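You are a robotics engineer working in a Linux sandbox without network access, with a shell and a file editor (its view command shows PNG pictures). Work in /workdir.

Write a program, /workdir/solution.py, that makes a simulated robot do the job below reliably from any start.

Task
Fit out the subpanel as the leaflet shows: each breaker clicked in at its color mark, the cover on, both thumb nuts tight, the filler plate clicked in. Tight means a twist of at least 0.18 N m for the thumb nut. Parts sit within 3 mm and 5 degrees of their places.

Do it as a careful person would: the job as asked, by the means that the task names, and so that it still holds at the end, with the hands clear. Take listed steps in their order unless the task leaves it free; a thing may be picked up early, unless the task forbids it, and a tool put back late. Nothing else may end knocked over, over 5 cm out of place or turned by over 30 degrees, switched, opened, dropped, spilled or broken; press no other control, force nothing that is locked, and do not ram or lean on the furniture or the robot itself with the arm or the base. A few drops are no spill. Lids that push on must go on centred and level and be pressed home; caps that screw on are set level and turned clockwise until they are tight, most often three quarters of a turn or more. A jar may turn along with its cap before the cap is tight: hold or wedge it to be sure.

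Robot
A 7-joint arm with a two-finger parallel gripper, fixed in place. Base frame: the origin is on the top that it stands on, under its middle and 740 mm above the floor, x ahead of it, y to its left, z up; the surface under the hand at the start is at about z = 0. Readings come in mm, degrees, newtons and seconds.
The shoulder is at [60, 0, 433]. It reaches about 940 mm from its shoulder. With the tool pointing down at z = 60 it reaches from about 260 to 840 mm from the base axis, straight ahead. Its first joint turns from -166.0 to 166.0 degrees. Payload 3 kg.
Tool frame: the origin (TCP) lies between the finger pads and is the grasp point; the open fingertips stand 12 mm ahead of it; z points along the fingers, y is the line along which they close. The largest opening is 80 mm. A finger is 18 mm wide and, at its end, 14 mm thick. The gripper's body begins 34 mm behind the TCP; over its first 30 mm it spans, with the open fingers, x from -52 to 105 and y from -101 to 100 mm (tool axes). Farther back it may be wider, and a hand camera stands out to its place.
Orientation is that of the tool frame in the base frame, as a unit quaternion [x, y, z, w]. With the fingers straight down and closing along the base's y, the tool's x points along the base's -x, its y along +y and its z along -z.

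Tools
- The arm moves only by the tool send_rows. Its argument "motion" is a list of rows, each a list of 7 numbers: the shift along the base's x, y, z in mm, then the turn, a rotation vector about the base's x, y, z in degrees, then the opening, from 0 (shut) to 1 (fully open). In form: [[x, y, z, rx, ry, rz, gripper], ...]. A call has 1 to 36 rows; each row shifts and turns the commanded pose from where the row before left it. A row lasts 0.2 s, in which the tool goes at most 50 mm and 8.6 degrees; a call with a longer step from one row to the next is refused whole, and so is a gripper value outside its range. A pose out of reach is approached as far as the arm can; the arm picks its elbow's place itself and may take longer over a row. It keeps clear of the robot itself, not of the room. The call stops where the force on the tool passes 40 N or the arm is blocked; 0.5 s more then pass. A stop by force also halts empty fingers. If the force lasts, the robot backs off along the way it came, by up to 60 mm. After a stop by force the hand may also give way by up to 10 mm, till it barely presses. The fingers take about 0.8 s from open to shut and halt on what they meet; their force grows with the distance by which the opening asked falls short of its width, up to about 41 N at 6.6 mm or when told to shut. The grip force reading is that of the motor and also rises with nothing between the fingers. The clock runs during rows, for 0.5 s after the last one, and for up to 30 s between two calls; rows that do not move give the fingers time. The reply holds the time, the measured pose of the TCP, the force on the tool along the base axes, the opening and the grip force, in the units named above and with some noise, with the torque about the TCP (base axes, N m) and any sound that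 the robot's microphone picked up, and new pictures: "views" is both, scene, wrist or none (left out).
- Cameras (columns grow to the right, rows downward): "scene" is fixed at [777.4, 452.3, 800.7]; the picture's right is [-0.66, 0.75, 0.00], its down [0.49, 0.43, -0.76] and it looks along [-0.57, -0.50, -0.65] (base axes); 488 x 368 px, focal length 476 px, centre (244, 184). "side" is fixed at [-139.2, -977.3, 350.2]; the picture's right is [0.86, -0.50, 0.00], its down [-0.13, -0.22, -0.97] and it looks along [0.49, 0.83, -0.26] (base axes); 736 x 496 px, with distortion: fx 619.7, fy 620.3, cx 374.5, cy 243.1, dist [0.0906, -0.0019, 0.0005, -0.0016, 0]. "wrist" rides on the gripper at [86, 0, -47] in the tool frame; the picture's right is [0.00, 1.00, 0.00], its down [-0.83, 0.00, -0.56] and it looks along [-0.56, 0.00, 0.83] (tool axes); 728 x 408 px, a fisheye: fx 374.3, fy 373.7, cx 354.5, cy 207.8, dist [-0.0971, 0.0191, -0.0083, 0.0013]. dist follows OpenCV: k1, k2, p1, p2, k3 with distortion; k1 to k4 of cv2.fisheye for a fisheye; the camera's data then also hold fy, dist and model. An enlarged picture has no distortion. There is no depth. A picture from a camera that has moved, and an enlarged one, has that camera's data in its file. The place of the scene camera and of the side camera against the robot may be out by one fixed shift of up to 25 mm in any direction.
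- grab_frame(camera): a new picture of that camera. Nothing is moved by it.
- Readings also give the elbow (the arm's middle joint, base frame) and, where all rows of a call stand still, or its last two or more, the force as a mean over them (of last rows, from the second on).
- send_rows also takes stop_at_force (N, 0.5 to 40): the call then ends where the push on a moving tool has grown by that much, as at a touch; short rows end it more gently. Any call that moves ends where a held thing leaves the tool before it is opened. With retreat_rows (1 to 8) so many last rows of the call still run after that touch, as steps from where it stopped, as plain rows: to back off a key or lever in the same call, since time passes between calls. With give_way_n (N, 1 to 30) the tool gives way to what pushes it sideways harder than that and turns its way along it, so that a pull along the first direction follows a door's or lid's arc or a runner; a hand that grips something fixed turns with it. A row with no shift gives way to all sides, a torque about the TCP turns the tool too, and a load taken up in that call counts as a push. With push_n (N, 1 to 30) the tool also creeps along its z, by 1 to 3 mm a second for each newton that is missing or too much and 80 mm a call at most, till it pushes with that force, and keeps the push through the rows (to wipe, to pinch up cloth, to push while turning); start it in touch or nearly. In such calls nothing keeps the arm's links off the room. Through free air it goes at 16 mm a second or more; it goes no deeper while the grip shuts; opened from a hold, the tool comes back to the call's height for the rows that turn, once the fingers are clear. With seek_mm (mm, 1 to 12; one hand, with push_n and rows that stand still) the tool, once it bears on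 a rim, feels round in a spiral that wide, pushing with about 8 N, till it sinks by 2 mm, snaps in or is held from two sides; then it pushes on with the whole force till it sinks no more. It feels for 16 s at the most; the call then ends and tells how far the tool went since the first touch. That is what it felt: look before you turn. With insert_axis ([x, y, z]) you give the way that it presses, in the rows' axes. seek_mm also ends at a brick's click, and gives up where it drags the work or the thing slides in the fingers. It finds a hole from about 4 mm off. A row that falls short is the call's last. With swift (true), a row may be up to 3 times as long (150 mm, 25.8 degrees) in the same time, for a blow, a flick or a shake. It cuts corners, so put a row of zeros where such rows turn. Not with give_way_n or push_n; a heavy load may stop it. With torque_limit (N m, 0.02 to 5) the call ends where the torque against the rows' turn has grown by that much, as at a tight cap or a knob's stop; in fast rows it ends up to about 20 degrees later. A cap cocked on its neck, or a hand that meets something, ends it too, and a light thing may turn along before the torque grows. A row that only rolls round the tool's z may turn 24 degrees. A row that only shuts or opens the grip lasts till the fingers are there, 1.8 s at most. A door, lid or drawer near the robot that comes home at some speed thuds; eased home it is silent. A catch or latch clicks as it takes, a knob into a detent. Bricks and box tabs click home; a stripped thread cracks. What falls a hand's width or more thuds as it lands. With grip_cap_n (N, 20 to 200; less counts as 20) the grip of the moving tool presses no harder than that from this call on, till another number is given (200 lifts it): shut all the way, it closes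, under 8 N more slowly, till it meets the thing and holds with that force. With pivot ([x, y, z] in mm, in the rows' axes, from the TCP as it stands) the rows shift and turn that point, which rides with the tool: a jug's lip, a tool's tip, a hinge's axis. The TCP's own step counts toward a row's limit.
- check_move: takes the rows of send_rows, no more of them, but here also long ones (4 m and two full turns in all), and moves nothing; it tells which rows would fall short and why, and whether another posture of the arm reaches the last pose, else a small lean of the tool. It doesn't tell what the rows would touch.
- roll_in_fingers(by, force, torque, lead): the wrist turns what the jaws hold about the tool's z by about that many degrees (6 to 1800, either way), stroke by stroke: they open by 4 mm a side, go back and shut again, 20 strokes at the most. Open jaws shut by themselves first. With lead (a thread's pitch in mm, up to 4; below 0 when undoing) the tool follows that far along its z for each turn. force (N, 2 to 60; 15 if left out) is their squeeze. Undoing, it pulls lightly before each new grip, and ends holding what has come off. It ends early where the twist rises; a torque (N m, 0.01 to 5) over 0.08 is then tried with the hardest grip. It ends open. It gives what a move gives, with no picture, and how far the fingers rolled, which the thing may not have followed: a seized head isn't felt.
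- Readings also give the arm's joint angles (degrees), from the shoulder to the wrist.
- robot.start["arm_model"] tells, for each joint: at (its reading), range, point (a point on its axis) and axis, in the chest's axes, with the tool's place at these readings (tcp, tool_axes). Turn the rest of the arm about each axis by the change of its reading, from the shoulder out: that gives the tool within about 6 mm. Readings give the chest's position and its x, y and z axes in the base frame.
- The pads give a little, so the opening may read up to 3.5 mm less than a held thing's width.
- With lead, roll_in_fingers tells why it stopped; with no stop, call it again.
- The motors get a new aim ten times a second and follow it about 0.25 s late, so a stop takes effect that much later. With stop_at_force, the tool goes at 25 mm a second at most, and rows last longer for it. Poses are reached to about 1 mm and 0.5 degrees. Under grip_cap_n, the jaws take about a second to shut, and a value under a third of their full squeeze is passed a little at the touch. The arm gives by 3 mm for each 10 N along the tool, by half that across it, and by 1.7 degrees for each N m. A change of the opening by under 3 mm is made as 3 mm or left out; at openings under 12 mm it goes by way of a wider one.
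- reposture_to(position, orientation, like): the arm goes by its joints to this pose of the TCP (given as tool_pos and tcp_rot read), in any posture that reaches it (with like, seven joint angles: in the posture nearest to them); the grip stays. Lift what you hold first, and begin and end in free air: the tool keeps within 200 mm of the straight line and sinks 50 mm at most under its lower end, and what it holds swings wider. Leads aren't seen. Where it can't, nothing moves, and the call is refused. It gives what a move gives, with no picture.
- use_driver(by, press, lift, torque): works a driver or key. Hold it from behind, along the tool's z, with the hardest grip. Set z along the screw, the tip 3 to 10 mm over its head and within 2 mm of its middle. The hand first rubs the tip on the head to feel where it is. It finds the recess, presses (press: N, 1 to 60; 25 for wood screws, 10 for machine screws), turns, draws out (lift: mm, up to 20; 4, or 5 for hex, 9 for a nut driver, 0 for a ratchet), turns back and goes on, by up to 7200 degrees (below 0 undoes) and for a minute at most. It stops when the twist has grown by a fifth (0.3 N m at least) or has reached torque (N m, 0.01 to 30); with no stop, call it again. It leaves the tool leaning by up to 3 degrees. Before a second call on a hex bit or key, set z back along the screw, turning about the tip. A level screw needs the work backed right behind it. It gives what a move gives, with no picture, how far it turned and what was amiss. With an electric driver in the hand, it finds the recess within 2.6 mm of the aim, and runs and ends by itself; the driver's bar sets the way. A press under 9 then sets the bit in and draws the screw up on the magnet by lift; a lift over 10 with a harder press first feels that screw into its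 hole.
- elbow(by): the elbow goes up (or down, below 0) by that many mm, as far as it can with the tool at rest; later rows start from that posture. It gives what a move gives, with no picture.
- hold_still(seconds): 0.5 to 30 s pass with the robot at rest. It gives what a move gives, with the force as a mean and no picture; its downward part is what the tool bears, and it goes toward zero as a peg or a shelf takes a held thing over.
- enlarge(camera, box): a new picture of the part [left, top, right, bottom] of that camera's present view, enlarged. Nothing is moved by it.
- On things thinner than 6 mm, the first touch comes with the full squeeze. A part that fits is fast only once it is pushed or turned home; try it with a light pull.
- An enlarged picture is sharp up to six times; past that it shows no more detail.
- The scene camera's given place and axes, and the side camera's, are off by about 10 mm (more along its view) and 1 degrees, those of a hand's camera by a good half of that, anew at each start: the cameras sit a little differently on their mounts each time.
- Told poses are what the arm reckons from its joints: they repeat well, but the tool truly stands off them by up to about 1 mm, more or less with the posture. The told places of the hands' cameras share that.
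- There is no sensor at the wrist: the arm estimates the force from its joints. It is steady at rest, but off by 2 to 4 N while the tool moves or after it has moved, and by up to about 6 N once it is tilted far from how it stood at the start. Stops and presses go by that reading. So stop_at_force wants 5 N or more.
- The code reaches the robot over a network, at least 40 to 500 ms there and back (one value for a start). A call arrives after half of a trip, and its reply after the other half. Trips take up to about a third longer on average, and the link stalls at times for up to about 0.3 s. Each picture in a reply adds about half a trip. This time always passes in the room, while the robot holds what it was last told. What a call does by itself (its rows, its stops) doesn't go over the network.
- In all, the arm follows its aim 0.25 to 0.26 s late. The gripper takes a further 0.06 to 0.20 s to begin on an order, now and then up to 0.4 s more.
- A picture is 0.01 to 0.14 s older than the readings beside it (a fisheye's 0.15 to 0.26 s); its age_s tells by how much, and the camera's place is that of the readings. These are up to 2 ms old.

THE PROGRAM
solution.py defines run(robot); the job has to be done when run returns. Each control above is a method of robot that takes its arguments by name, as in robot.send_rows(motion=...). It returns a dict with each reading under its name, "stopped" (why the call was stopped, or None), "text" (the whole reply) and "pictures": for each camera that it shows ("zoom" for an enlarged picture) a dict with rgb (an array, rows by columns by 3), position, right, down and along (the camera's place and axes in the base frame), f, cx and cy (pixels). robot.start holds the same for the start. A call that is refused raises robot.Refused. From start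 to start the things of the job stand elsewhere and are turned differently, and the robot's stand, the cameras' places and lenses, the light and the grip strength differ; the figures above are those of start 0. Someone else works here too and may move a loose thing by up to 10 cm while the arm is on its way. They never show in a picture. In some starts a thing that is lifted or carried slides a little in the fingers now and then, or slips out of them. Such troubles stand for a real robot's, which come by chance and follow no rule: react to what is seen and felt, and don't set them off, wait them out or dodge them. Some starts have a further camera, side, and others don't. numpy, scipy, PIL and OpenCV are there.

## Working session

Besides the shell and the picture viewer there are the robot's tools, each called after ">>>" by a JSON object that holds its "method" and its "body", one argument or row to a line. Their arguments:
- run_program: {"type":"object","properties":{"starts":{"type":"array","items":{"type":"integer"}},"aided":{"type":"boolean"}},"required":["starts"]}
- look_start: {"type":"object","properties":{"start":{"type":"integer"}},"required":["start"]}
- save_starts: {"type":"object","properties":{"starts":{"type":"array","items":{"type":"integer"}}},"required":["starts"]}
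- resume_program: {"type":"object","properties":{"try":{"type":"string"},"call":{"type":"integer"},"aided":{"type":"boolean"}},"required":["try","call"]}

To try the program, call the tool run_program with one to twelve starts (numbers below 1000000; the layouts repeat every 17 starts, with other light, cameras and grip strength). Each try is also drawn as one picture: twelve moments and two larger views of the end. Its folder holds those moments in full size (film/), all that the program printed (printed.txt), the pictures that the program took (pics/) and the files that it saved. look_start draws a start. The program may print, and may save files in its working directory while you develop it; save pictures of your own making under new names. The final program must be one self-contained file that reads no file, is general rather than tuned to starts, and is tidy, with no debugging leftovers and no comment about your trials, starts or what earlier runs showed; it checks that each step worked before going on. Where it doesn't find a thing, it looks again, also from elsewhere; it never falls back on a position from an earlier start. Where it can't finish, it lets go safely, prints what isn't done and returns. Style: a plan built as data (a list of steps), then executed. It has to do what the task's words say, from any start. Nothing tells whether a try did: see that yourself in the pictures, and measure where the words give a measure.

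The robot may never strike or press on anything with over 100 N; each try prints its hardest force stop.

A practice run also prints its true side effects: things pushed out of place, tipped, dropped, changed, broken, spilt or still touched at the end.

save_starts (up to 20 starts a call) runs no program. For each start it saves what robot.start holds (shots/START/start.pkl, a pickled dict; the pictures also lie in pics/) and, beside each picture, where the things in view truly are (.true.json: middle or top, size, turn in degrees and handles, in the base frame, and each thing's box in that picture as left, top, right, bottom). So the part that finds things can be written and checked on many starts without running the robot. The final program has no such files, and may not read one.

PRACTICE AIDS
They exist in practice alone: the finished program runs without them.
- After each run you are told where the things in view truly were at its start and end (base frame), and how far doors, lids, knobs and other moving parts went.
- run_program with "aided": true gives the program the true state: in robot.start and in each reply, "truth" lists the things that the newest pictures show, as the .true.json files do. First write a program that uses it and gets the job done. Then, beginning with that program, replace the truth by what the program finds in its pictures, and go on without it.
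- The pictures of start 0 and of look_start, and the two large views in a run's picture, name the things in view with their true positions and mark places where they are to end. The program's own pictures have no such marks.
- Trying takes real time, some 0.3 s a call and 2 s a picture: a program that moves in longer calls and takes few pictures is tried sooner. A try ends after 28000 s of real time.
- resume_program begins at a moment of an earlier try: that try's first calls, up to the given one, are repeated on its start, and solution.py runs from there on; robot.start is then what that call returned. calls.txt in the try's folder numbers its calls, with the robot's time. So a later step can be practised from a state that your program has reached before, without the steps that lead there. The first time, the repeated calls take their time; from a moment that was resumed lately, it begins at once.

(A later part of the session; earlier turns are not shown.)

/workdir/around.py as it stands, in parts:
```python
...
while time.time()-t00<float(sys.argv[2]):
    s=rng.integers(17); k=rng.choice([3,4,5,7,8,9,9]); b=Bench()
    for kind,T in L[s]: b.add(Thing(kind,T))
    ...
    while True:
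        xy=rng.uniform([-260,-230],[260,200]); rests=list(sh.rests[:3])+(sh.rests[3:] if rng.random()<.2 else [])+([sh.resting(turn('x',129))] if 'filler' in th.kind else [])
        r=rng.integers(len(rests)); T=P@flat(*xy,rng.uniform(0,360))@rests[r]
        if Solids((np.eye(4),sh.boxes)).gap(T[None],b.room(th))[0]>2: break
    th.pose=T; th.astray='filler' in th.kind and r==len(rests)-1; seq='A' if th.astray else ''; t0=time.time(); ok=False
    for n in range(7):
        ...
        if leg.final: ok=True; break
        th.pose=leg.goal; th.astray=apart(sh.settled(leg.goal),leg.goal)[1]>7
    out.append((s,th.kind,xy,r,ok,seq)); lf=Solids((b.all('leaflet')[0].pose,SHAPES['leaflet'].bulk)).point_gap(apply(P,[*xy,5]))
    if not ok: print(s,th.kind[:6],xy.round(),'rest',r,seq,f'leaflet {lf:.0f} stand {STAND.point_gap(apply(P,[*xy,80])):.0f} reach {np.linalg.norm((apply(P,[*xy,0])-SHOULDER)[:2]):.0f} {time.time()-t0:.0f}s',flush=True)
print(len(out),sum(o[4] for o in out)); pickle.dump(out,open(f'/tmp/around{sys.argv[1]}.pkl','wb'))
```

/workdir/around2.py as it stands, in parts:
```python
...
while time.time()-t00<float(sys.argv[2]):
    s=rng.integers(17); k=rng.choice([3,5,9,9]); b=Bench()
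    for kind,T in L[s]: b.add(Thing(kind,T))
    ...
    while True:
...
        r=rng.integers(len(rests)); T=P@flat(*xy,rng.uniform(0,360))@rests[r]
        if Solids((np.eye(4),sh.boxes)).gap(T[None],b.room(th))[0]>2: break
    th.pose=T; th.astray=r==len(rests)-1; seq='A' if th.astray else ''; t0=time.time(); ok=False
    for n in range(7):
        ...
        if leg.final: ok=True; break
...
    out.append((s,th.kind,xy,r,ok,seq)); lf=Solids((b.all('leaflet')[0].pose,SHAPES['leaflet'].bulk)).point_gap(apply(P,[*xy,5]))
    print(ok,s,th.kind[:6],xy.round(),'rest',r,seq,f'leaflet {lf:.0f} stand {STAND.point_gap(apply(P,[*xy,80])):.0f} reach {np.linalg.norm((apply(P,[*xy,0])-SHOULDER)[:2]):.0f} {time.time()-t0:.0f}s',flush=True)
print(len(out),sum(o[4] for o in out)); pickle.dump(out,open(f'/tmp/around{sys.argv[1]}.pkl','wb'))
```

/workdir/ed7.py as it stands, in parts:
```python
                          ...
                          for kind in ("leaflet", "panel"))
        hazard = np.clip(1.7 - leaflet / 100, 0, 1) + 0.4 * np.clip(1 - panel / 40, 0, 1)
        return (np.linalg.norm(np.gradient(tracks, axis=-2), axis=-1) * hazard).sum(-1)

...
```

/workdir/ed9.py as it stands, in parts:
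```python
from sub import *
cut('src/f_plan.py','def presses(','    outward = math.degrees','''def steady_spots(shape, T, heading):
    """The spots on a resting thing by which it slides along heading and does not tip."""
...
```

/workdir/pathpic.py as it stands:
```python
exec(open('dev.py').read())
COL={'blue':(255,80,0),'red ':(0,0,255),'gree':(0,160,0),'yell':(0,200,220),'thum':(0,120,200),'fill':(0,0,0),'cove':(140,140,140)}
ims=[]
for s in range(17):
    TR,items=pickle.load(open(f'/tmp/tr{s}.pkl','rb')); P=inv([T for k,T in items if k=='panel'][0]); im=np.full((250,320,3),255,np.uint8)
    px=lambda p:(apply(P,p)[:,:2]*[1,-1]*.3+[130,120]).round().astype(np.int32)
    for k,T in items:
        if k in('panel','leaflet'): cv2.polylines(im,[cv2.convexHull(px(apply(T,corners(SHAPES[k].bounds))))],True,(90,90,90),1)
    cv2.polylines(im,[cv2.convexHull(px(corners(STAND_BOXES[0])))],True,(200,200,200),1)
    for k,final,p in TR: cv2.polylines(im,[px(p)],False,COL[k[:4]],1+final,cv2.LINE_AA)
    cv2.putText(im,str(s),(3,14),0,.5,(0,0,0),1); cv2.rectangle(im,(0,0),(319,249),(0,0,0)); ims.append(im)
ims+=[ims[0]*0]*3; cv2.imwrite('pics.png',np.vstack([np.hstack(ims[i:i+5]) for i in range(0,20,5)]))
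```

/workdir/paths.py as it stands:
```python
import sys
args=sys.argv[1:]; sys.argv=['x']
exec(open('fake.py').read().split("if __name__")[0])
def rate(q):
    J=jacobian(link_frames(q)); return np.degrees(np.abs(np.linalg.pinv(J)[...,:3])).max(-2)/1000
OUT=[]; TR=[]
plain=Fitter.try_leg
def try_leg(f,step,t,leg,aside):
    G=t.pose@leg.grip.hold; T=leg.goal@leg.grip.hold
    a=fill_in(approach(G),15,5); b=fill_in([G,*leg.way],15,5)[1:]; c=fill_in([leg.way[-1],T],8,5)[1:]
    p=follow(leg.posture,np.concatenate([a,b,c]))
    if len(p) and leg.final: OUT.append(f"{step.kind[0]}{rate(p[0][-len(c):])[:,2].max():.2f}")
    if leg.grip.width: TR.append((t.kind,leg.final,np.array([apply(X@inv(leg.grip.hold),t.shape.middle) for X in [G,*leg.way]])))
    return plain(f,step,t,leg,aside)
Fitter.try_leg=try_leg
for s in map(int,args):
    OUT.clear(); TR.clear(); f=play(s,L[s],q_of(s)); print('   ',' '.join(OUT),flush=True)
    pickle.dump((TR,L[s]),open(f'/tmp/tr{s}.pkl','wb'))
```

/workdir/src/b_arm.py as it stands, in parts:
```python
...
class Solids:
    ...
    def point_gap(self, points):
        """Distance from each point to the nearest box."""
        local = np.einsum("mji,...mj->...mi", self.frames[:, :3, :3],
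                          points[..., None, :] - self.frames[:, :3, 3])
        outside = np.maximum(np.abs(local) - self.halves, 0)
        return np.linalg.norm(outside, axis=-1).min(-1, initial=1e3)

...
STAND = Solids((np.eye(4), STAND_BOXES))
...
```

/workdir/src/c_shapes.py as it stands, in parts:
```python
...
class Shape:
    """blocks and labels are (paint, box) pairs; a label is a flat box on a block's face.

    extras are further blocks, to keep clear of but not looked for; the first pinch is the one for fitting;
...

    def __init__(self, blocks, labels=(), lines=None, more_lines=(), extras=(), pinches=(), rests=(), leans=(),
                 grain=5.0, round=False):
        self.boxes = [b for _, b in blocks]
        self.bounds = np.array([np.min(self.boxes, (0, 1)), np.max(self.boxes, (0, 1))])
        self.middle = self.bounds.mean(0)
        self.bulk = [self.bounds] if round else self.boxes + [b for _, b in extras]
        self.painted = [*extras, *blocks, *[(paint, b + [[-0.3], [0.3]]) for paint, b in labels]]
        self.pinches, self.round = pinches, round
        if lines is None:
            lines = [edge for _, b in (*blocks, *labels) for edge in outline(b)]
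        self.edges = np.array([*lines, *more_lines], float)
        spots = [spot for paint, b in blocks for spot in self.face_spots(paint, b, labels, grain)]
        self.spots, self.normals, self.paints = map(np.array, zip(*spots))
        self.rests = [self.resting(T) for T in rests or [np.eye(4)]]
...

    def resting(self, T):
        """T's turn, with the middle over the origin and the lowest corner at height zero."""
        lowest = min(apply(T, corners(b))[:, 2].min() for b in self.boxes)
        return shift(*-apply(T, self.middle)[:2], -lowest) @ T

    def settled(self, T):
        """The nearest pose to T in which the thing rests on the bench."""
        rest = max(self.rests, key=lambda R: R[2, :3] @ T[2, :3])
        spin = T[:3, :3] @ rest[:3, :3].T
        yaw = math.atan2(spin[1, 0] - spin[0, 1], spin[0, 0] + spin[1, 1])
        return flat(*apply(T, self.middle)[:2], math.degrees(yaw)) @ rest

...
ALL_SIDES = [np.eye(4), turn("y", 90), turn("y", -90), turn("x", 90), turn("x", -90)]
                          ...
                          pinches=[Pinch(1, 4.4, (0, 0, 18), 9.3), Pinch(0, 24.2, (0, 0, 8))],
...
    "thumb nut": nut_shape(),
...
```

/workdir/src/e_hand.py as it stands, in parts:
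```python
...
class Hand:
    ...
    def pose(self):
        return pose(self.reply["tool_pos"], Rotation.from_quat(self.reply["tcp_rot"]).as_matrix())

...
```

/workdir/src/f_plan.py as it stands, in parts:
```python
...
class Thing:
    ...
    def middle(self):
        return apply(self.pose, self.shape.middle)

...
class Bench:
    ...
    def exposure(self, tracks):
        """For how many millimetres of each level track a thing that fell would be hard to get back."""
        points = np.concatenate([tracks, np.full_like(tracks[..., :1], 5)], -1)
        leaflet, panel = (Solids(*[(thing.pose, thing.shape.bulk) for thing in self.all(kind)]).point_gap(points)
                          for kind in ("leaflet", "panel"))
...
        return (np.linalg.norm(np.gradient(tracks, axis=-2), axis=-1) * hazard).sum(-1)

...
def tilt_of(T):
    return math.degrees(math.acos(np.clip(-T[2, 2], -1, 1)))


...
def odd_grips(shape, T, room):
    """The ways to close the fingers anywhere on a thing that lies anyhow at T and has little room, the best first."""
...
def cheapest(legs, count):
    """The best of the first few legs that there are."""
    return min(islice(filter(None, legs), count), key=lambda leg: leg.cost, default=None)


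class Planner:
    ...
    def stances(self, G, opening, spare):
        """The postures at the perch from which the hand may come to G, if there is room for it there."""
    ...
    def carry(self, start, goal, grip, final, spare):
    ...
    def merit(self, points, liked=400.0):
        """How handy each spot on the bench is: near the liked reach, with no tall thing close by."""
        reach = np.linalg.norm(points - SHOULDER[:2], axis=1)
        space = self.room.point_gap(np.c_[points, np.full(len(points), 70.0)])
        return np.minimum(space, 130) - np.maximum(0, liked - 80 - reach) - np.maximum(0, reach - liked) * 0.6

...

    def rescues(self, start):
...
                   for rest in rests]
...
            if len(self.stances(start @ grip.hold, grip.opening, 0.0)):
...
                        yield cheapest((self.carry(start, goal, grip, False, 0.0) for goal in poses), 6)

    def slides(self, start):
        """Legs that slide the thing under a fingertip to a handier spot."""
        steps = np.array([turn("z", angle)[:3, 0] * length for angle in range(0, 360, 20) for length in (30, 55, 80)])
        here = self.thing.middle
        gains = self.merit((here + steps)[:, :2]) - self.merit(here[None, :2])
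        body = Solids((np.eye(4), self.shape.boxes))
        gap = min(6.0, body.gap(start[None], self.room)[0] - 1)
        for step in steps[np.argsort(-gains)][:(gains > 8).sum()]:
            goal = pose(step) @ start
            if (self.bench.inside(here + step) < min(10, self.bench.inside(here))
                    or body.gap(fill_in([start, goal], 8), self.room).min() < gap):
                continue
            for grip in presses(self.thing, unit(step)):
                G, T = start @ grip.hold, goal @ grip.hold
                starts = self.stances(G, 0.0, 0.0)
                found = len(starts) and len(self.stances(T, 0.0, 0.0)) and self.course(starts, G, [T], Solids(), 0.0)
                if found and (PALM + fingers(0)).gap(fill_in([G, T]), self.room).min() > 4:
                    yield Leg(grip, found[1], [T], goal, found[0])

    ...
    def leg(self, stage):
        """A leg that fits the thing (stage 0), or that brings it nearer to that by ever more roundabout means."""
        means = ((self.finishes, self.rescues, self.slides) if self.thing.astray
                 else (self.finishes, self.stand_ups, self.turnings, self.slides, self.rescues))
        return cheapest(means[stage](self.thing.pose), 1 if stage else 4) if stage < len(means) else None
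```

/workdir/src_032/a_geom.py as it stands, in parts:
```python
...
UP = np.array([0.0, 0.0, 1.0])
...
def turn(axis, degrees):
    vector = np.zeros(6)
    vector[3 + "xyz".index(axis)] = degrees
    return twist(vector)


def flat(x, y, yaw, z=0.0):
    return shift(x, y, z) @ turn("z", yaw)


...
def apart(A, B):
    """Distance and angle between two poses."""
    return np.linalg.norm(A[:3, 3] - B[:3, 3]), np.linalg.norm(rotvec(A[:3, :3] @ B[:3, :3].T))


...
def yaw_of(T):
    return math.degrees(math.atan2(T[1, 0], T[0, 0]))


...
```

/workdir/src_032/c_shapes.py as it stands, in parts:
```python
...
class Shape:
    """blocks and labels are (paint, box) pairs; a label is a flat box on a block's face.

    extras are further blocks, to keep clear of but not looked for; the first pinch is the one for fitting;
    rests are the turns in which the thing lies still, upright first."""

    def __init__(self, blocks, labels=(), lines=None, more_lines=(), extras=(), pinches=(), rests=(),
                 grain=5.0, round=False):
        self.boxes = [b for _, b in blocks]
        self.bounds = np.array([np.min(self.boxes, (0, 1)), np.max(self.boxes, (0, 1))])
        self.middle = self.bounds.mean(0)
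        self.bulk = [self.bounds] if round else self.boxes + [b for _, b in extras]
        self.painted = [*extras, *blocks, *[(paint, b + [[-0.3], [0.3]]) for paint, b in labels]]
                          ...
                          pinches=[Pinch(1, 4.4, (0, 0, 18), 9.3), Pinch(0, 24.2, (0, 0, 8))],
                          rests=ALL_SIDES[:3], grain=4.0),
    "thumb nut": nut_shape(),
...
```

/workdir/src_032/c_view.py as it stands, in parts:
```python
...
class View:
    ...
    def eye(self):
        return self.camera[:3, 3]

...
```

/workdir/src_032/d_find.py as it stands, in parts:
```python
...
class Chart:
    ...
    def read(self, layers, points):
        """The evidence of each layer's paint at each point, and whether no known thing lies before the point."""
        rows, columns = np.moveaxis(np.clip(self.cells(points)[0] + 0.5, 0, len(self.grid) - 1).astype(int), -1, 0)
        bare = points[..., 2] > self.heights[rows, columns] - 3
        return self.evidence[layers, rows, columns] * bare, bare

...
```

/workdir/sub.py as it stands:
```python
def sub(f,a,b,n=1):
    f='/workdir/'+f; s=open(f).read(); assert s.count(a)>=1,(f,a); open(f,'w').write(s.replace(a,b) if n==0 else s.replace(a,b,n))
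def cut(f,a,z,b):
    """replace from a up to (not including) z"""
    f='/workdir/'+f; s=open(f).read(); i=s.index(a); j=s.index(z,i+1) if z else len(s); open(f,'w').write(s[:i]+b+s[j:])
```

```bash
cd /workdir; cat > ed10.py <<'E'
from sub import *
cut('src/f_plan.py','    def rescues(self','    def slides(self','''    def rescues(self, start):
        """Legs that bring a thing that lies anyhow to a bare spot: a better way up if they can, at worst as it lies."""
        shape = self.shape
        better = [rest for k, rest in enumerate(shape.rests)
                  if self.thing.astray or max(T[2, :3] @ start[2, :3] for T in shape.rests[:k + 1]) < 0.9]
        here = self.merit(self.thing.middle[None, :2])[0]
        options = [(fine, rest, [poses for poses in islice(self.stops(rest), 4) if self.merit(poses[0][None, :2, 3])[0] > least])
                   for fine, rests, least in ((0, better[:1], -math.inf), (12, shape.leans, -math.inf), (25, better[1:], -math.inf),
                                              (68, [shape.resting(pose(turn=start[:3, :3]))], here + 20))
                   for rest in rests]
        for grip in odd_grips(shape, start, self.room)[:400]:
            if len(self.stances(start @ grip.hold, grip.opening, 0.0)):
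                for _, _, stops in sorted(options, key=lambda option: option[0] + tilt_of(option[1] @ grip.hold)):
                    for poses in stops:
                        yield cheapest((self.carry(start, goal, grip, False, 0.0) for goal in poses), 6)

''')
sub('src/c_shapes.py','''rests are the turns in which the thing lies still, upright first."""''','''rests are the turns in which the thing lies still, upright first; from its leans it topples upright."""''')
sub('src/c_shapes.py','''rests=(),
                 grain=5.0''','''rests=(), leans=(),
                 grain=5.0''')
sub('src/c_shapes.py','''rests or [np.eye(4)]]
''','''rests or [np.eye(4)]]
        self.leans = [self.resting(T) for T in leans]
''')
sub('src/c_shapes.py','''rests=ALL_SIDES[:3], grain=4.0),''','''rests=ALL_SIDES[:3], grain=4.0,
                          leans=[turn(axis, side * angle) for axis, angle in (("x", 66), ("y", 36)) for side in (1, -1)]),''')
sub('src/f_plan.py','''        hazard = np.clip(1.7 - leaflet / 100, 0, 1) + 0.4 * np.clip(1 - panel / 40, 0, 1)
''','''        hazard = (np.clip(1.7 - leaflet / 100, 0, 1) + 0.4 * np.clip(1 - panel / 40, 0, 1)
                  + 0.6 * np.clip(1.2 - STAND.point_gap(points + 70 * UP) / 100, 0, 1))
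''')
E
PYTHONPATH=. python3 ed10.py
python3 - <<'E'
s=open('around.py').read()
s=s.replace("k=rng.choice([3,4,5,7,8,9,9])","k=rng.choice([3,5,9,9])")
s=s.replace("xy=rng.uniform([-260,-230],[260,200]); rests=list(sh.rests[:3])+(sh.rests[3:] if rng.random()<.2 else [])+([sh.resting(turn('x',129))] if 'filler' in th.kind else [])","xy=rng.uniform([180,-230],[420,100]); rests=[sh.rests[1],sh.resting(turn('x',147.4))] if 'filler' in th.kind else [*sh.rests[3:],sh.resting(turn('x',158))]")
s=s.replace("th.astray='filler' in th.kind and r==len(rests)-1","th.astray=r==len(rests)-1")
s=s.replace("th.pose=leg.goal; th.astray=apart(sh.settled(leg.goal),leg.goal)[1]>7","th.pose=leg.goal; th.astray=apart(sh.settled(leg.goal),leg.goal)[1]>7; seq+=f'({np.degrees(np.arccos(leg.goal[2,2])):.0f})'\n        if 'filler' in th.kind and leg.goal[2,2]>.2: th.pose=flat(*leg.goal[:2,3],yaw_of(leg.goal)); th.astray=False")
s=s.replace("if not ok: print(s,","print(ok,s,")
open('around2.py','w').write(s)
E
export OMP_NUM_THREADS=1 OPENBLAS_NUM_THREADS=1; timeout 500 python3 around2.py 1 240 > s1.txt 2>&1 & timeout 500 python3 around2.py 2 240 > s2.txt 2>&1; wait; cat s1.txt s2.txt | sort -k3,3 | cut -c1-130
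```

```text
14 14
8 8
True 1 filler [ 225. -212.] rest 1 A1(66)0 leaflet 351 stand 243 reach 377 20s
True 11 filler [231.  44.] rest 0 4(36)0 leaflet 151 stand 443 reach 623 34s
True 16 filler [379. -95.] rest 0 4(90)4(36)0 leaflet 304 stand 473 reach 620 76s
True 3 filler [ 315. -180.] rest 1 A1(147)2(147)1(66)0 leaflet 370 stand 333 reach 470 78s
True 3 filler [384. -17.] rest 1 A1(147)1(66)0 leaflet 260 stand 426 reach 582 22s
True 6 filler [ 400. -217.] rest 1 A1(147)1(66)0 leaflet 418 stand 518 reach 651 18s
True 7 filler [332.  89.] rest 0 4(90)4(36)0 leaflet 86 stand 434 reach 594 78s
True 8 filler [ 408. -182.] rest 1 A1(147)1(66)0 leaflet 401 stand 389 reach 531 23s
True 8 filler [256.  75.] rest 1 A1(147)1(66)0 leaflet 102 stand 357 reach 515 22s
True 9 filler [ 206. -196.] rest 1 A1(147)1(147)1(66)0 leaflet 362 stand 369 reach 503 23s
True 9 filler [393. -12.] rest 1 A1(147)1(147)1(66)0 leaflet 255 stand 573 reach 725 22s
True 1 red br [361. -52.] rest 2 A1(158)1(90)1(0)0 leaflet 217 stand 394 reach 548 9s
True 14 red br [296.  65.] rest 2 A1(158)1(158)1(90)2(90)1(0)0 leaflet 126 stand 492 reach 598 13s
True 15 red br [243.  18.] rest 0 1(0)0 leaflet 173 stand 439 reach 594 2s
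True 4 red br [208. -24.] rest 2 A1(158)1(158)1(90)2(90)1(0)0 leaflet 228 stand 129 reach 228 18s
True 5 red br [ 289. -186.] rest 0 2(90)1(0)0 leaflet 403 stand 487 reach 593 5s
True 8 red br [377.  -5.] rest 0 1(0)0 leaflet 239 stand 404 reach 564 2s
True 1 yellow [ 270. -125.] rest 0 2(90)1(0)0 leaflet 265 stand 290 reach 438 6s
True 13 yellow [382. -62.] rest 2 A1(158)1(90)2(90)1(0)0 leaflet 294 stand 580 reach 714 15s
True 14 yellow [252.  39.] rest 1 1(0)0 leaflet 147 stand 448 reach 562 1s
True 6 yellow [ 225. -116.] rest 1 1(0)0 leaflet 281 stand 346 reach 494 2s
True 8 yellow [334.  51.] rest 0 1(0)0 leaflet 169 stand 398 reach 559 2s
```

```bash
cd /workdir && ls && wc -l src/*.py && cat mk.sh && cat opt.json && cat paths.sh
```

```text
around.py
around2.py
ba.py
conft.py
crop.py
dev.py
drops.py
e1.py
e2.py
e3.py
e4.py
e5.py
e6.py
ed1.py
ed10.py
ed2.py
ed3.py
ed4.py
ed5.py
ed6.py
ed7.py
ed8.py
ed9.py
edge.py
edge_0_1_2_3_4_5_6_7.txt
edge_8_9_10_11_12_13_14_15_16.txt
evm.py
ex.py
exp_base.py
exp_drop.py
exp_drop2.py
exp_hand.py
exp_nut.py
exp_press.py
exp_press2.py
fake.py
fitdev.py
found.pkl
head.py
holds.py
holdset.pkl
holdt.py
id1.txt
id2.txt
idall.py
idt.png
idt.py
kin.py
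layouts.pkl
lg.sh
lgd.sh
lib0.py
lint.py
mk.sh
mont.py
nl.py
nuts.py
opt.json
ortho.png
ortho.py
pant.py
pathpic.py
paths.py
paths.sh
pics
pics.png
pics.py
resc.py
rum.py
rum.sh
runs
s1.txt
s2.txt
sd.py
shots
sing.py
snaps.sh
solution.py
solution_030.py
src
src_025
src_030
src_031
src_032
start0
sub.py
t1.py
t10.py
t11.py
t12.py
t13.py
t14.py
t15.py
t16.py
t17.py
t18.py
t19.py
t2.py
t20.py
t21.py
t22.py
t3.py
t4.py
t5.py
t6.py
t7.py
t8.py
t9.py
tri.py
truth.py
v
wrap.py
x0.npy
   114 src/a_geom.py
   312 src/b_arm.py
   164 src/c_shapes.py
    60 src/c_view.py
   271 src/d_find.py
   150 src/e_hand.py
   384 src/f_plan.py
   280 src/g_look.py
   414 src/h_job.py
  2149 total
#!/bin/bash
cat src/[a-h]_*.py $@ > solution.py
{"exp":"/workdir/exp_drop2.py","recovers":16}
export OMP_NUM_THREADS=1 OPENBLAS_NUM_THREADS=1
python3 paths.py 0 1 2 3 4 5 6 7 8 > s1.txt 2>&1 &  python3 paths.py 9 10 11 12 13 14 15 16 > s2.txt 2>&1; wait; cat s1.txt s2.txt | sed 's/looks. t.. v..//' | paste - -; python3 pathpic.py
```

```bash
cd /workdir && cat src/a_geom.py src/b_arm.py
```

```text
"""Fits out the subpanel: six breakers, the cover, two thumb nuts and the filler plate.

The wrist camera surveys the bench and measures each part again before it is taken. A part that lies on
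its side is stood up on a bare spot first. The job itself is the list of steps that build_plan returns.
"""

import math
from collections import Counter
from collections.abc import Callable
from contextlib import suppress
from dataclasses import dataclass
from functools import cache, cached_property
from itertools import chain, islice, product

import cv2
import numpy as np
from scipy.optimize import least_squares
from scipy.sparse.csgraph import dijkstra
from scipy.spatial.transform import Rotation

# --------------------------------------------------------------------------
# Poses: 4x4 matrices, millimetres and degrees
# --------------------------------------------------------------------------

UP = np.array([0.0, 0.0, 1.0])


def pose(position=(0, 0, 0), turn=None):
    out = np.eye(4)
    out[:3, 3] = position
    if turn is not None:
        out[:3, :3] = turn
    return out


def shift(x=0.0, y=0.0, z=0.0):
    return pose((x, y, z))


def twist(vector):
    """The pose of a shift (first three numbers) and a rotation vector (last three)."""
    return pose(vector[:3], cv2.Rodrigues(np.radians(np.asarray(vector[3:6], float)))[0])


def turn(axis, degrees):
    vector = np.zeros(6)
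    vector[3 + "xyz".index(axis)] = degrees
    return twist(vector)


def flat(x, y, yaw, z=0.0):
    return shift(x, y, z) @ turn("z", yaw)


def inv(T):
    return pose(-T[:3, :3].T @ T[:3, 3], T[:3, :3].T)


def apply(T, points):
    return np.asarray(points, float) @ T[:3, :3].T + T[:3, 3]


def rotvec(matrix):
    return Rotation.from_matrix(matrix).as_rotvec(degrees=True)


def apart(A, B):
    """Distance and angle between two poses."""
    return np.linalg.norm(A[:3, 3] - B[:3, 3]), np.linalg.norm(rotvec(A[:3, :3] @ B[:3, :3].T))


def between(A, B, share):
    spin = twist(np.r_[0, 0, 0, share * rotvec(B[:3, :3] @ A[:3, :3].T)])
    return pose(A[:3, 3] + share * (B[:3, 3] - A[:3, 3]), spin[:3, :3] @ A[:3, :3])


def yaw_of(T):
    return math.degrees(math.atan2(T[1, 0], T[0, 0]))


def unit(v):
    v = np.asarray(v, float)
    return v / np.maximum(np.linalg.norm(v, axis=-1, keepdims=True), 1e-12)


def square_up(matrix):
    u, _, vt = np.linalg.svd(matrix)
    return u @ vt


def box(x0, x1, y0, y1, z0, z1):
    return np.array([[x0, y0, z0], [x1, y1, z1]], float)


def corners(b):
    return np.array([[b[i, 0], b[j, 1], b[k, 2]] for i in (0, 1) for j in (0, 1) for k in (0, 1)])


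def entries(eye, points, b):
    """The share of the way from eye to each point at which a box is entered; infinite where it is missed."""
    ray = points - eye
    ray = np.where(np.abs(ray) < 1e-9, 1e-9, ray)
    near, far = (b[0] - eye) / ray, (b[1] - eye) / ray
    enter, leave = np.minimum(near, far).max(-1), np.maximum(near, far).min(-1)
    return np.where((enter < leave) & (leave > 0), enter, np.inf)


def rays_blocked(eye, points, boxes, slack=0.35):
    """Whether the line of sight from eye to each point passes through one of the boxes."""
    blocked = np.zeros(points.shape[:-1], bool)
    for lo, hi in boxes:
        trim = np.minimum(slack, (hi - lo) / 3)
        blocked |= entries(eye, points, (lo + trim, hi - trim)) < 1
    return blocked


# --------------------------------------------------------------------------
# The arm: kinematics and clearance
# --------------------------------------------------------------------------

SHOULDER = np.array([60.0, 0.0, 433.0])
UPPER_ARM = np.array([82.5, 0.0, 316.0])
FOREARM = np.array([-82.5, 0.0, 384.0])
WRIST = np.array([-88.0, 0.0, 207.0])
# The elbow is kept short of straight, and the wrist from folding back on the forearm.
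JOINT_RANGE = np.array([[-164, 164], [-99, 99], [-164, 164], [33, 173.5],
                        [-164, 164], [-33, 125], [-209, 119]], float)
TOOL_DOWN = pose(turn=np.diag([-1.0, 1.0, -1.0]))
FINGERTIP = 12.0
FULL_GAP = 80.0

# Balls round the links: (frame, x, y, z, radius), the frames as in link_frames.
LINK_BALLS = np.array([
    (0, 0, 60, 0, 64), (0, 0, -60, 0, 64),
    (1, 0, 0, 110, 64), (1, 0, 0, 190, 64), (1, 35, 0, 265, 64),
    (2, 0, 52, 0, 60), (2, 0, -52, 0, 60), (2, -55, 0, 65, 60),
    (2, -82.5, 0, 130, 60), (2, -82.5, 0, 175, 56),
    (3, 0, 55, -165, 42), (3, 0, 80, -115, 36), (3, 0, 85, -62, 40),
    (3, 0, 75, 0, 53), (3, 0, 15, 0, 53),
    (4, -45, 0, 0, 56), (4, -88, 0, -38, 52), (4, -88, 0, 15, 52), (4, -88, 0, 70, 50)])
UPPER_BALLS, LOWER_BALLS = slice(0, 4), slice(9, None)
TRUNK_BALLS = np.array([(60, 0, z, 67) for z in (125, 170, 215, 260, 305, 350, 395)]
                       + [(-20, 0, 130, 80)], float)


def about_z(angle):
    c, s, o = np.cos(angle), np.sin(angle), np.zeros_like(angle)
    return np.stack([c, -s, o, s, c, o, o, o, o + 1], -1).reshape(*np.shape(angle), 3, 3)


def about_y(angle):
    c, s, o = np.cos(angle), np.sin(angle), np.zeros_like(angle)
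    return np.stack([c, o, s, o, o + 1, o, -s, o, c], -1).reshape(*np.shape(angle), 3, 3)


def link_frames(joints):
    """Frames of the turret, upper arm, forearm, both wrist links and the tool."""
    a = np.radians(np.asarray(joints, float))
    z, y = about_z(a), about_y(a)
    out = np.zeros((*a.shape[:-1], 6, 4, 4))
    R, p = out[..., :3, :3], out[..., :3, 3]
    out[..., 3, 3] = 1
    R[..., 0, :, :] = z[..., 0, :, :]
    R[..., 1, :, :] = z[..., 0, :, :] @ y[..., 1, :, :] @ z[..., 2, :, :]
    for k, spin in ((2, y), (3, z), (4, y), (5, z)):
        R[..., k, :, :] = R[..., k - 1, :, :] @ spin[..., k + 1, :, :]
    p[..., 0, :] = p[..., 1, :] = SHOULDER
    p[..., 2, :] = SHOULDER + R[..., 1, :, :] @ UPPER_ARM
    p[..., 3, :] = p[..., 4, :] = p[..., 2, :] + R[..., 2, :, :] @ FOREARM
    p[..., 5, :] = p[..., 4, :] + R[..., 4, :, :] @ WRIST
    return out


def tool_at(joints):
    return link_frames(joints)[..., 5, :, :]


def joint_slack(joints):
    return np.minimum(joints - JOINT_RANGE[:, 0], JOINT_RANGE[:, 1] - joints).min(-1)


def postures(T, step=5.0):
    """The postures that put the tool at T, in closed form for a sweep of the last joint."""
    roll = np.arange(JOINT_RANGE[6, 0] + 1, JOINT_RANGE[6, 1], step)
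    wrist = T[:3, :3] @ about_z(-np.radians(roll))
    span = T[:3, 3] - wrist @ WRIST - SHOULDER
    upper, lower = np.linalg.norm(UPPER_ARM), np.linalg.norm(FOREARM)
    cosine = ((span ** 2).sum(1) - upper ** 2 - lower ** 2) / (2 * upper * lower)
    a4 = (np.arccos(np.clip(cosine, -1, 1)) + math.atan2(UPPER_ARM[0], UPPER_ARM[2])
          - math.atan2(FOREARM[0], FOREARM[2]))
    in_forearm = UPPER_ARM @ about_y(a4) + FOREARM
    in_wrist = np.einsum("nji,nj->ni", wrist, span)
    ratio = in_forearm[:, 2] / np.hypot(in_wrist[:, 0], in_wrist[:, 2])
    solvable = (np.abs(cosine) < 1) & (np.abs(ratio) < 1)
    found = []
    for bend in (1, -1):
        a6 = bend * np.arccos(np.clip(ratio, -1, 1)) - np.arctan2(in_wrist[:, 0], in_wrist[:, 2])
        between_links = np.einsum("nij,nj->ni", about_y(a6), in_wrist)
        a5 = np.arctan2(0, in_forearm[:, 0]) - np.arctan2(between_links[:, 1], between_links[:, 0])
        arm = wrist @ about_y(-a6) @ about_z(-a5) @ about_y(-a4)
        for lean in (1, -1):
            a1 = np.arctan2(lean * arm[:, 1, 2], lean * arm[:, 0, 2])
            a2 = lean * np.arccos(np.clip(arm[:, 2, 2], -1, 1))
            a3 = np.arctan2(lean * arm[:, 2, 1], -lean * arm[:, 2, 0])
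            angles = (np.degrees(np.stack([a1, a2, a3, a4, a5, a6], 1)) + 180) % 360 - 180
            found.append(np.c_[angles, roll][solvable])
    found = np.concatenate(found)
    return found[joint_slack(found) > 0]


def jacobian(frames):
    """Metres and radians of the tool per radian of each joint."""
    link, axis = [0, 0, 1, 2, 3, 4, 5], [2, 1, 2, 1, 2, 1, 2]
    axes = np.stack([frames[..., k, :3, a] for k, a in zip(link, axis)], -2)
    origins = frames[..., :3, 3]
    lever = origins[..., 5:, :] - origins[..., link, :]
    return np.swapaxes(np.concatenate([np.cross(axes, lever) / 1000, axes], -1), -1, -2)


def fill_in(waypoints, length=20.0, angle=6.0):
    """Tool poses in short steps along the straight lines between the waypoints."""
    poses = [waypoints[0]]
    for A, B in zip(waypoints, waypoints[1:]):
        distance, swing = apart(A, B)
        count = int(max(distance / length, swing / angle)) + 1
        poses += [between(A, B, k / count) for k in range(1, count + 1)]
    return np.array(poses)


def follow(starts, poses):
    """For each start from which the arm can take the tool through the poses, the postures passed.

    The arm takes the least joint motion that does each step, and does without a joint that is at its end."""
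    joints = np.array(starts, float).reshape(-1, 7)
    passed, alive = np.zeros((len(joints), len(poses), 7)), np.arange(len(joints))
    for k, aim in enumerate(poses):
        before, free = joints, np.ones(joints.shape, bool)
        for attempt in range(4):
            frames = link_frames(joints)
            spin = aim[:3, :3] @ np.swapaxes(frames[:, 5, :3, :3], 1, 2)
            error = np.c_[(aim[:3, 3] - frames[:, 5, :3, 3]) / 1000,
                          (spin - np.swapaxes(spin, 1, 2))[:, [2, 0, 1], [1, 2, 0]] / 2]
            close = np.abs(error).max(1) < 0.003
            if attempt and close.all():
                break
            J = jacobian(frames) * free[:, None]
            Jt = np.swapaxes(J, 1, 2)
            wanted = joints + np.degrees(Jt @ np.linalg.solve(J @ Jt + 1e-6 * np.eye(6), error[..., None]))[..., 0]
            joints = np.clip(wanted, *JOINT_RANGE.T)
            free &= joints == wanted
        good = close & (np.abs(joints - before).max(1) < 25)
        joints, alive = joints[good], alive[good]
        if not len(alive):
            break
        passed[alive, k] = joints
    return passed[alive]


def control(joints):
    """How far a posture is from a singular one."""
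    return np.linalg.svd(jacobian(link_frames(joints)), compute_uv=False)[..., -1]


def hurry(joints):
    """How many degrees the busiest joint turns for each millimetre that the tool sinks."""
    return np.degrees(np.abs(np.linalg.pinv(jacobian(link_frames(joints)))[..., 2]).max(-1)) / 1000


def awkwardness(joints):
    """A posture's cost: joints near their stops, a low elbow, a twisted arm, poor control."""
    slack = np.minimum(joints - JOINT_RANGE[:, 0], JOINT_RANGE[:, 1] - joints)
    elbow = link_frames(joints)[..., 2, 2, 3]
    return ((np.maximum(0, 16 - slack) ** 2).sum(-1) / 8 + (760 - elbow) / 12
            + np.abs(joints[..., 2]) / 8 + np.abs(joints[..., 4]) / 25
            + np.maximum(0, 0.1 - control(joints)) * 300)


class Solids:
    """A set of oriented boxes."""

    def __init__(self, *placed):
        """Each argument is a pose and a list of boxes in its frame."""
        pairs = [(T, b) for T, boxes in placed for b in boxes]
        self.frames = np.array([T @ pose(b.mean(0)) for T, b in pairs]).reshape(-1, 4, 4)
        self.halves = np.array([(b[1] - b[0]) / 2 for _, b in pairs]).reshape(-1, 3)

    def __add__(self, other):
        out = Solids()
        out.frames = np.concatenate([self.frames, other.frames])
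        out.halves = np.concatenate([self.halves, other.halves])
        return out

    def point_gap(self, points):
        """Distance from each point to the nearest box."""
        local = np.einsum("mji,...mj->...mi", self.frames[:, :3, :3],
                          points[..., None, :] - self.frames[:, :3, 3])
        outside = np.maximum(np.abs(local) - self.halves, 0)
        return np.linalg.norm(outside, axis=-1).min(-1, initial=1e3)

    def lowest(self, poses):
        """Height of the lowest corner with the set at each pose."""
        placed = poses[:, None] @ self.frames
        drop = (np.abs(placed[..., 2, :3]) * self.halves).sum(-1)
        return (placed[..., 2, 3] - drop).min(1, initial=1e3)

    def gap(self, poses, other):
        """A lower bound of the distance to another set with this one at each pose."""
        placed = poses[:, None] @ self.frames
        far = np.einsum("mji,nkmj->nkmi", other.frames[:, :3, :3],
                        placed[:, :, None, :3, 3] - other.frames[:, :3, 3])
        gaps = (np.linalg.norm(np.maximum(np.abs(far) - other.halves, 0), axis=-1)
                - np.linalg.norm(self.halves, axis=1)[:, None])
        n, k, m = np.nonzero(gaps < 45)
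        if len(n):
            mine = np.swapaxes(placed[n, k, :3, :3], 1, 2)
            theirs = np.swapaxes(other.frames[m, :3, :3], 1, 2)
            crossed = np.cross(mine[:, :, None], theirs[:, None] + 1e-6).reshape(-1, 9, 3)
            axes = np.concatenate([mine, theirs, unit(crossed)], 1)
            offset = placed[n, k, :3, 3] - other.frames[m, :3, 3]
            reach = (np.abs(axes @ np.swapaxes(mine, 1, 2)) @ self.halves[k, :, None]
                     + np.abs(axes @ np.swapaxes(theirs, 1, 2)) @ other.halves[m, :, None])
            separation = (np.abs(axes @ offset[:, :, None]) - reach).max((1, 2))
            gaps[n, k, m] = np.where(separation > 0, np.maximum(separation, gaps[n, k, m]), separation)
        return gaps.min((1, 2), initial=1e3)


def finger_boxes(gap):
    half = gap / 2
    one = [box(-9, 9, half, half + 14, -6, FINGERTIP), box(-10, 10, half + 5, half + 20, -16, -6),
           box(-11, 11, half + 5, half + 27, -34, -16)]
    return one + [np.sort(b * [1, -1, 1], axis=0) for b in one]


PALM_BOXES = [box(-22, 22, -101, 101, -62, -34), box(-32, 32, -103, 103, -100, -62),
              box(-53, -20, -18, 18, -83, -40)]
PALM = Solids((np.eye(4), PALM_BOXES + [box(25, 85, -6, 6, -100, -62), box(-42, 42, -97, 0, -152, -105)]),
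              (shift(95, 0, -60) @ turn("y", -34), [box(-15, 15, -17, 17, -15, 15)]))
STAND_BOXES = [box(-210, 152, -132, 220, 68, 101), box(-115, 115, -115, 115, 0, 68), box(-210, -130, 135, 215, 100, 1500)]
STAND = Solids((np.eye(4), STAND_BOXES))
TRUNK_BOX = box(-100, 130, -70, 70, 100, 400)


def fingers(gap):
    return Solids((np.eye(4), finger_boxes(gap)))


def arm_clearance(joints, hand, room):
    """For each posture, how far the links keep from the table, the room and the arm itself.

    hand is what rides on the tool; it is checked against the arm alone."""
    frames = link_frames(joints)
    on = frames[:, LINK_BALLS[:, 0].astype(int)]
    centres = np.einsum("nkij,kj->nki", on[..., :3, :3], LINK_BALLS[:, 1:4]) + on[..., :3, 3]
    radii = LINK_BALLS[:, 4]
    outside = (np.minimum(room.point_gap(centres), centres[..., 2]) - radii).min(1)
    trunk = np.broadcast_to(TRUNK_BALLS[:, :3], (len(joints), len(TRUNK_BALLS), 3))
    body = np.concatenate([trunk, centres[:, UPPER_BALLS]], 1)
    body_radii = np.r_[TRUNK_BALLS[:, 3], radii[UPPER_BALLS]]
    links = (np.linalg.norm(centres[:, LOWER_BALLS, None] - body[:, None], axis=-1)
             - radii[LOWER_BALLS, None] - body_radii).min((1, 2))
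    tool = frames[:, 5]
    in_tool = np.einsum("nji,nkj->nki", tool[:, :3, :3], body - tool[:, None, :3, 3])
    return np.minimum(np.minimum(outside, links), (hand.point_gap(in_tool) - body_radii).min(1))


def hand_clearance(poses, hand, room):
    return np.minimum(hand.gap(poses, room), hand.lowest(poses))


def find_route(start, goal, hand, room):
    """Postures between which the arm can swing by its joints, clear of the room; none if there is no way."""
    ends = np.array([start, goal], float)
    tools = tool_at(ends)
    hand_room = min(25.0, hand_clearance(tools, hand, room).min() - 2)
    arm_room = min(25.0, arm_clearance(ends, hand, room).min() - 3)
    slopes = tools[:, 2, :3]
    leeway = 40 + math.degrees(math.acos(np.clip(slopes[0] @ slopes[1], -1, 1))) / 2
    chance = np.random.default_rng(0)

    def tests(spare):
        return (lambda q: joint_slack(q) > min(9 * spare, joint_slack(ends).min()) - 0.01,
                lambda q: tool_at(q)[:, 2, :3] @ unit(slopes.sum(0)) > math.cos(math.radians(leeway)),
                lambda q: hand_clearance(tool_at(q), hand, room) > hand_room + 15 * spare,
                lambda q: arm_clearance(q, hand, room) > arm_room + 10 * spare)

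    def free(a, b):
        path = np.linspace(a, b, int(np.abs(a - b).max() / 2.5) + 3)[1:-1]
        return all(test(path).all() for test in tests(0))

    def scatter(count, spread):
        q = ends[0] + np.clip(chance.uniform(-0.3, 1.3, (count * 25, 1)), 0, 1) * (ends[1] - ends[0])
        untwist = q[:, 2] * np.clip(chance.uniform(-0.5, 1.6, len(q)), 0, 1.3)
        q += np.outer(untwist, [1, 0, -1, 0, 0, 0, 0])
        q += chance.normal(0, spread, q.shape) * [8, 10, 5, 10, 12, 14, 8]
        for test in tests(1):
            q = q[test(q)][:count * 12]
        return list(q[:count])

    nodes, verdicts = list(ends), {}
    for count, spread in ((0, 0), (1, 0), (40, 1), (60, 1.5), (80, 3), (120, 2)):
        if count == 1:
            nodes += [path[-1] for q, T in zip(ends, tools) for dz in (50, 130)
                      for path in follow(q, fill_in([T, shift(z=dz) @ T]))]
        elif count:
            leeway += 8
            nodes += scatter(count, spread)
        points = np.array(nodes)
        costs = np.linalg.norm((points[:, None] - points) * [1.5, 2, 1, 2, 1, 1.5, 0.7], axis=-1) + 50
        for (i, j), good in verdicts.items():
            costs[i, j] = costs[j, i] = costs[i, j] if good else np.inf
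        for _ in range(500):
            length, before = dijkstra(costs, indices=0, return_predecessors=True)
            if not np.isfinite(length[1]):
                break
            route = [1]
            while route[0]:
                route.insert(0, before[route[0]])
            for i, j in list(zip(route, route[1:]))[::-1]:
                if (i, j) not in verdicts:
                    verdicts[i, j] = verdicts[j, i] = free(nodes[i], nodes[j])
                if not verdicts[i, j]:
                    costs[i, j] = costs[j, i] = np.inf
                    break
            else:
                return [nodes[i] for i in route[1:]]
    return []
```

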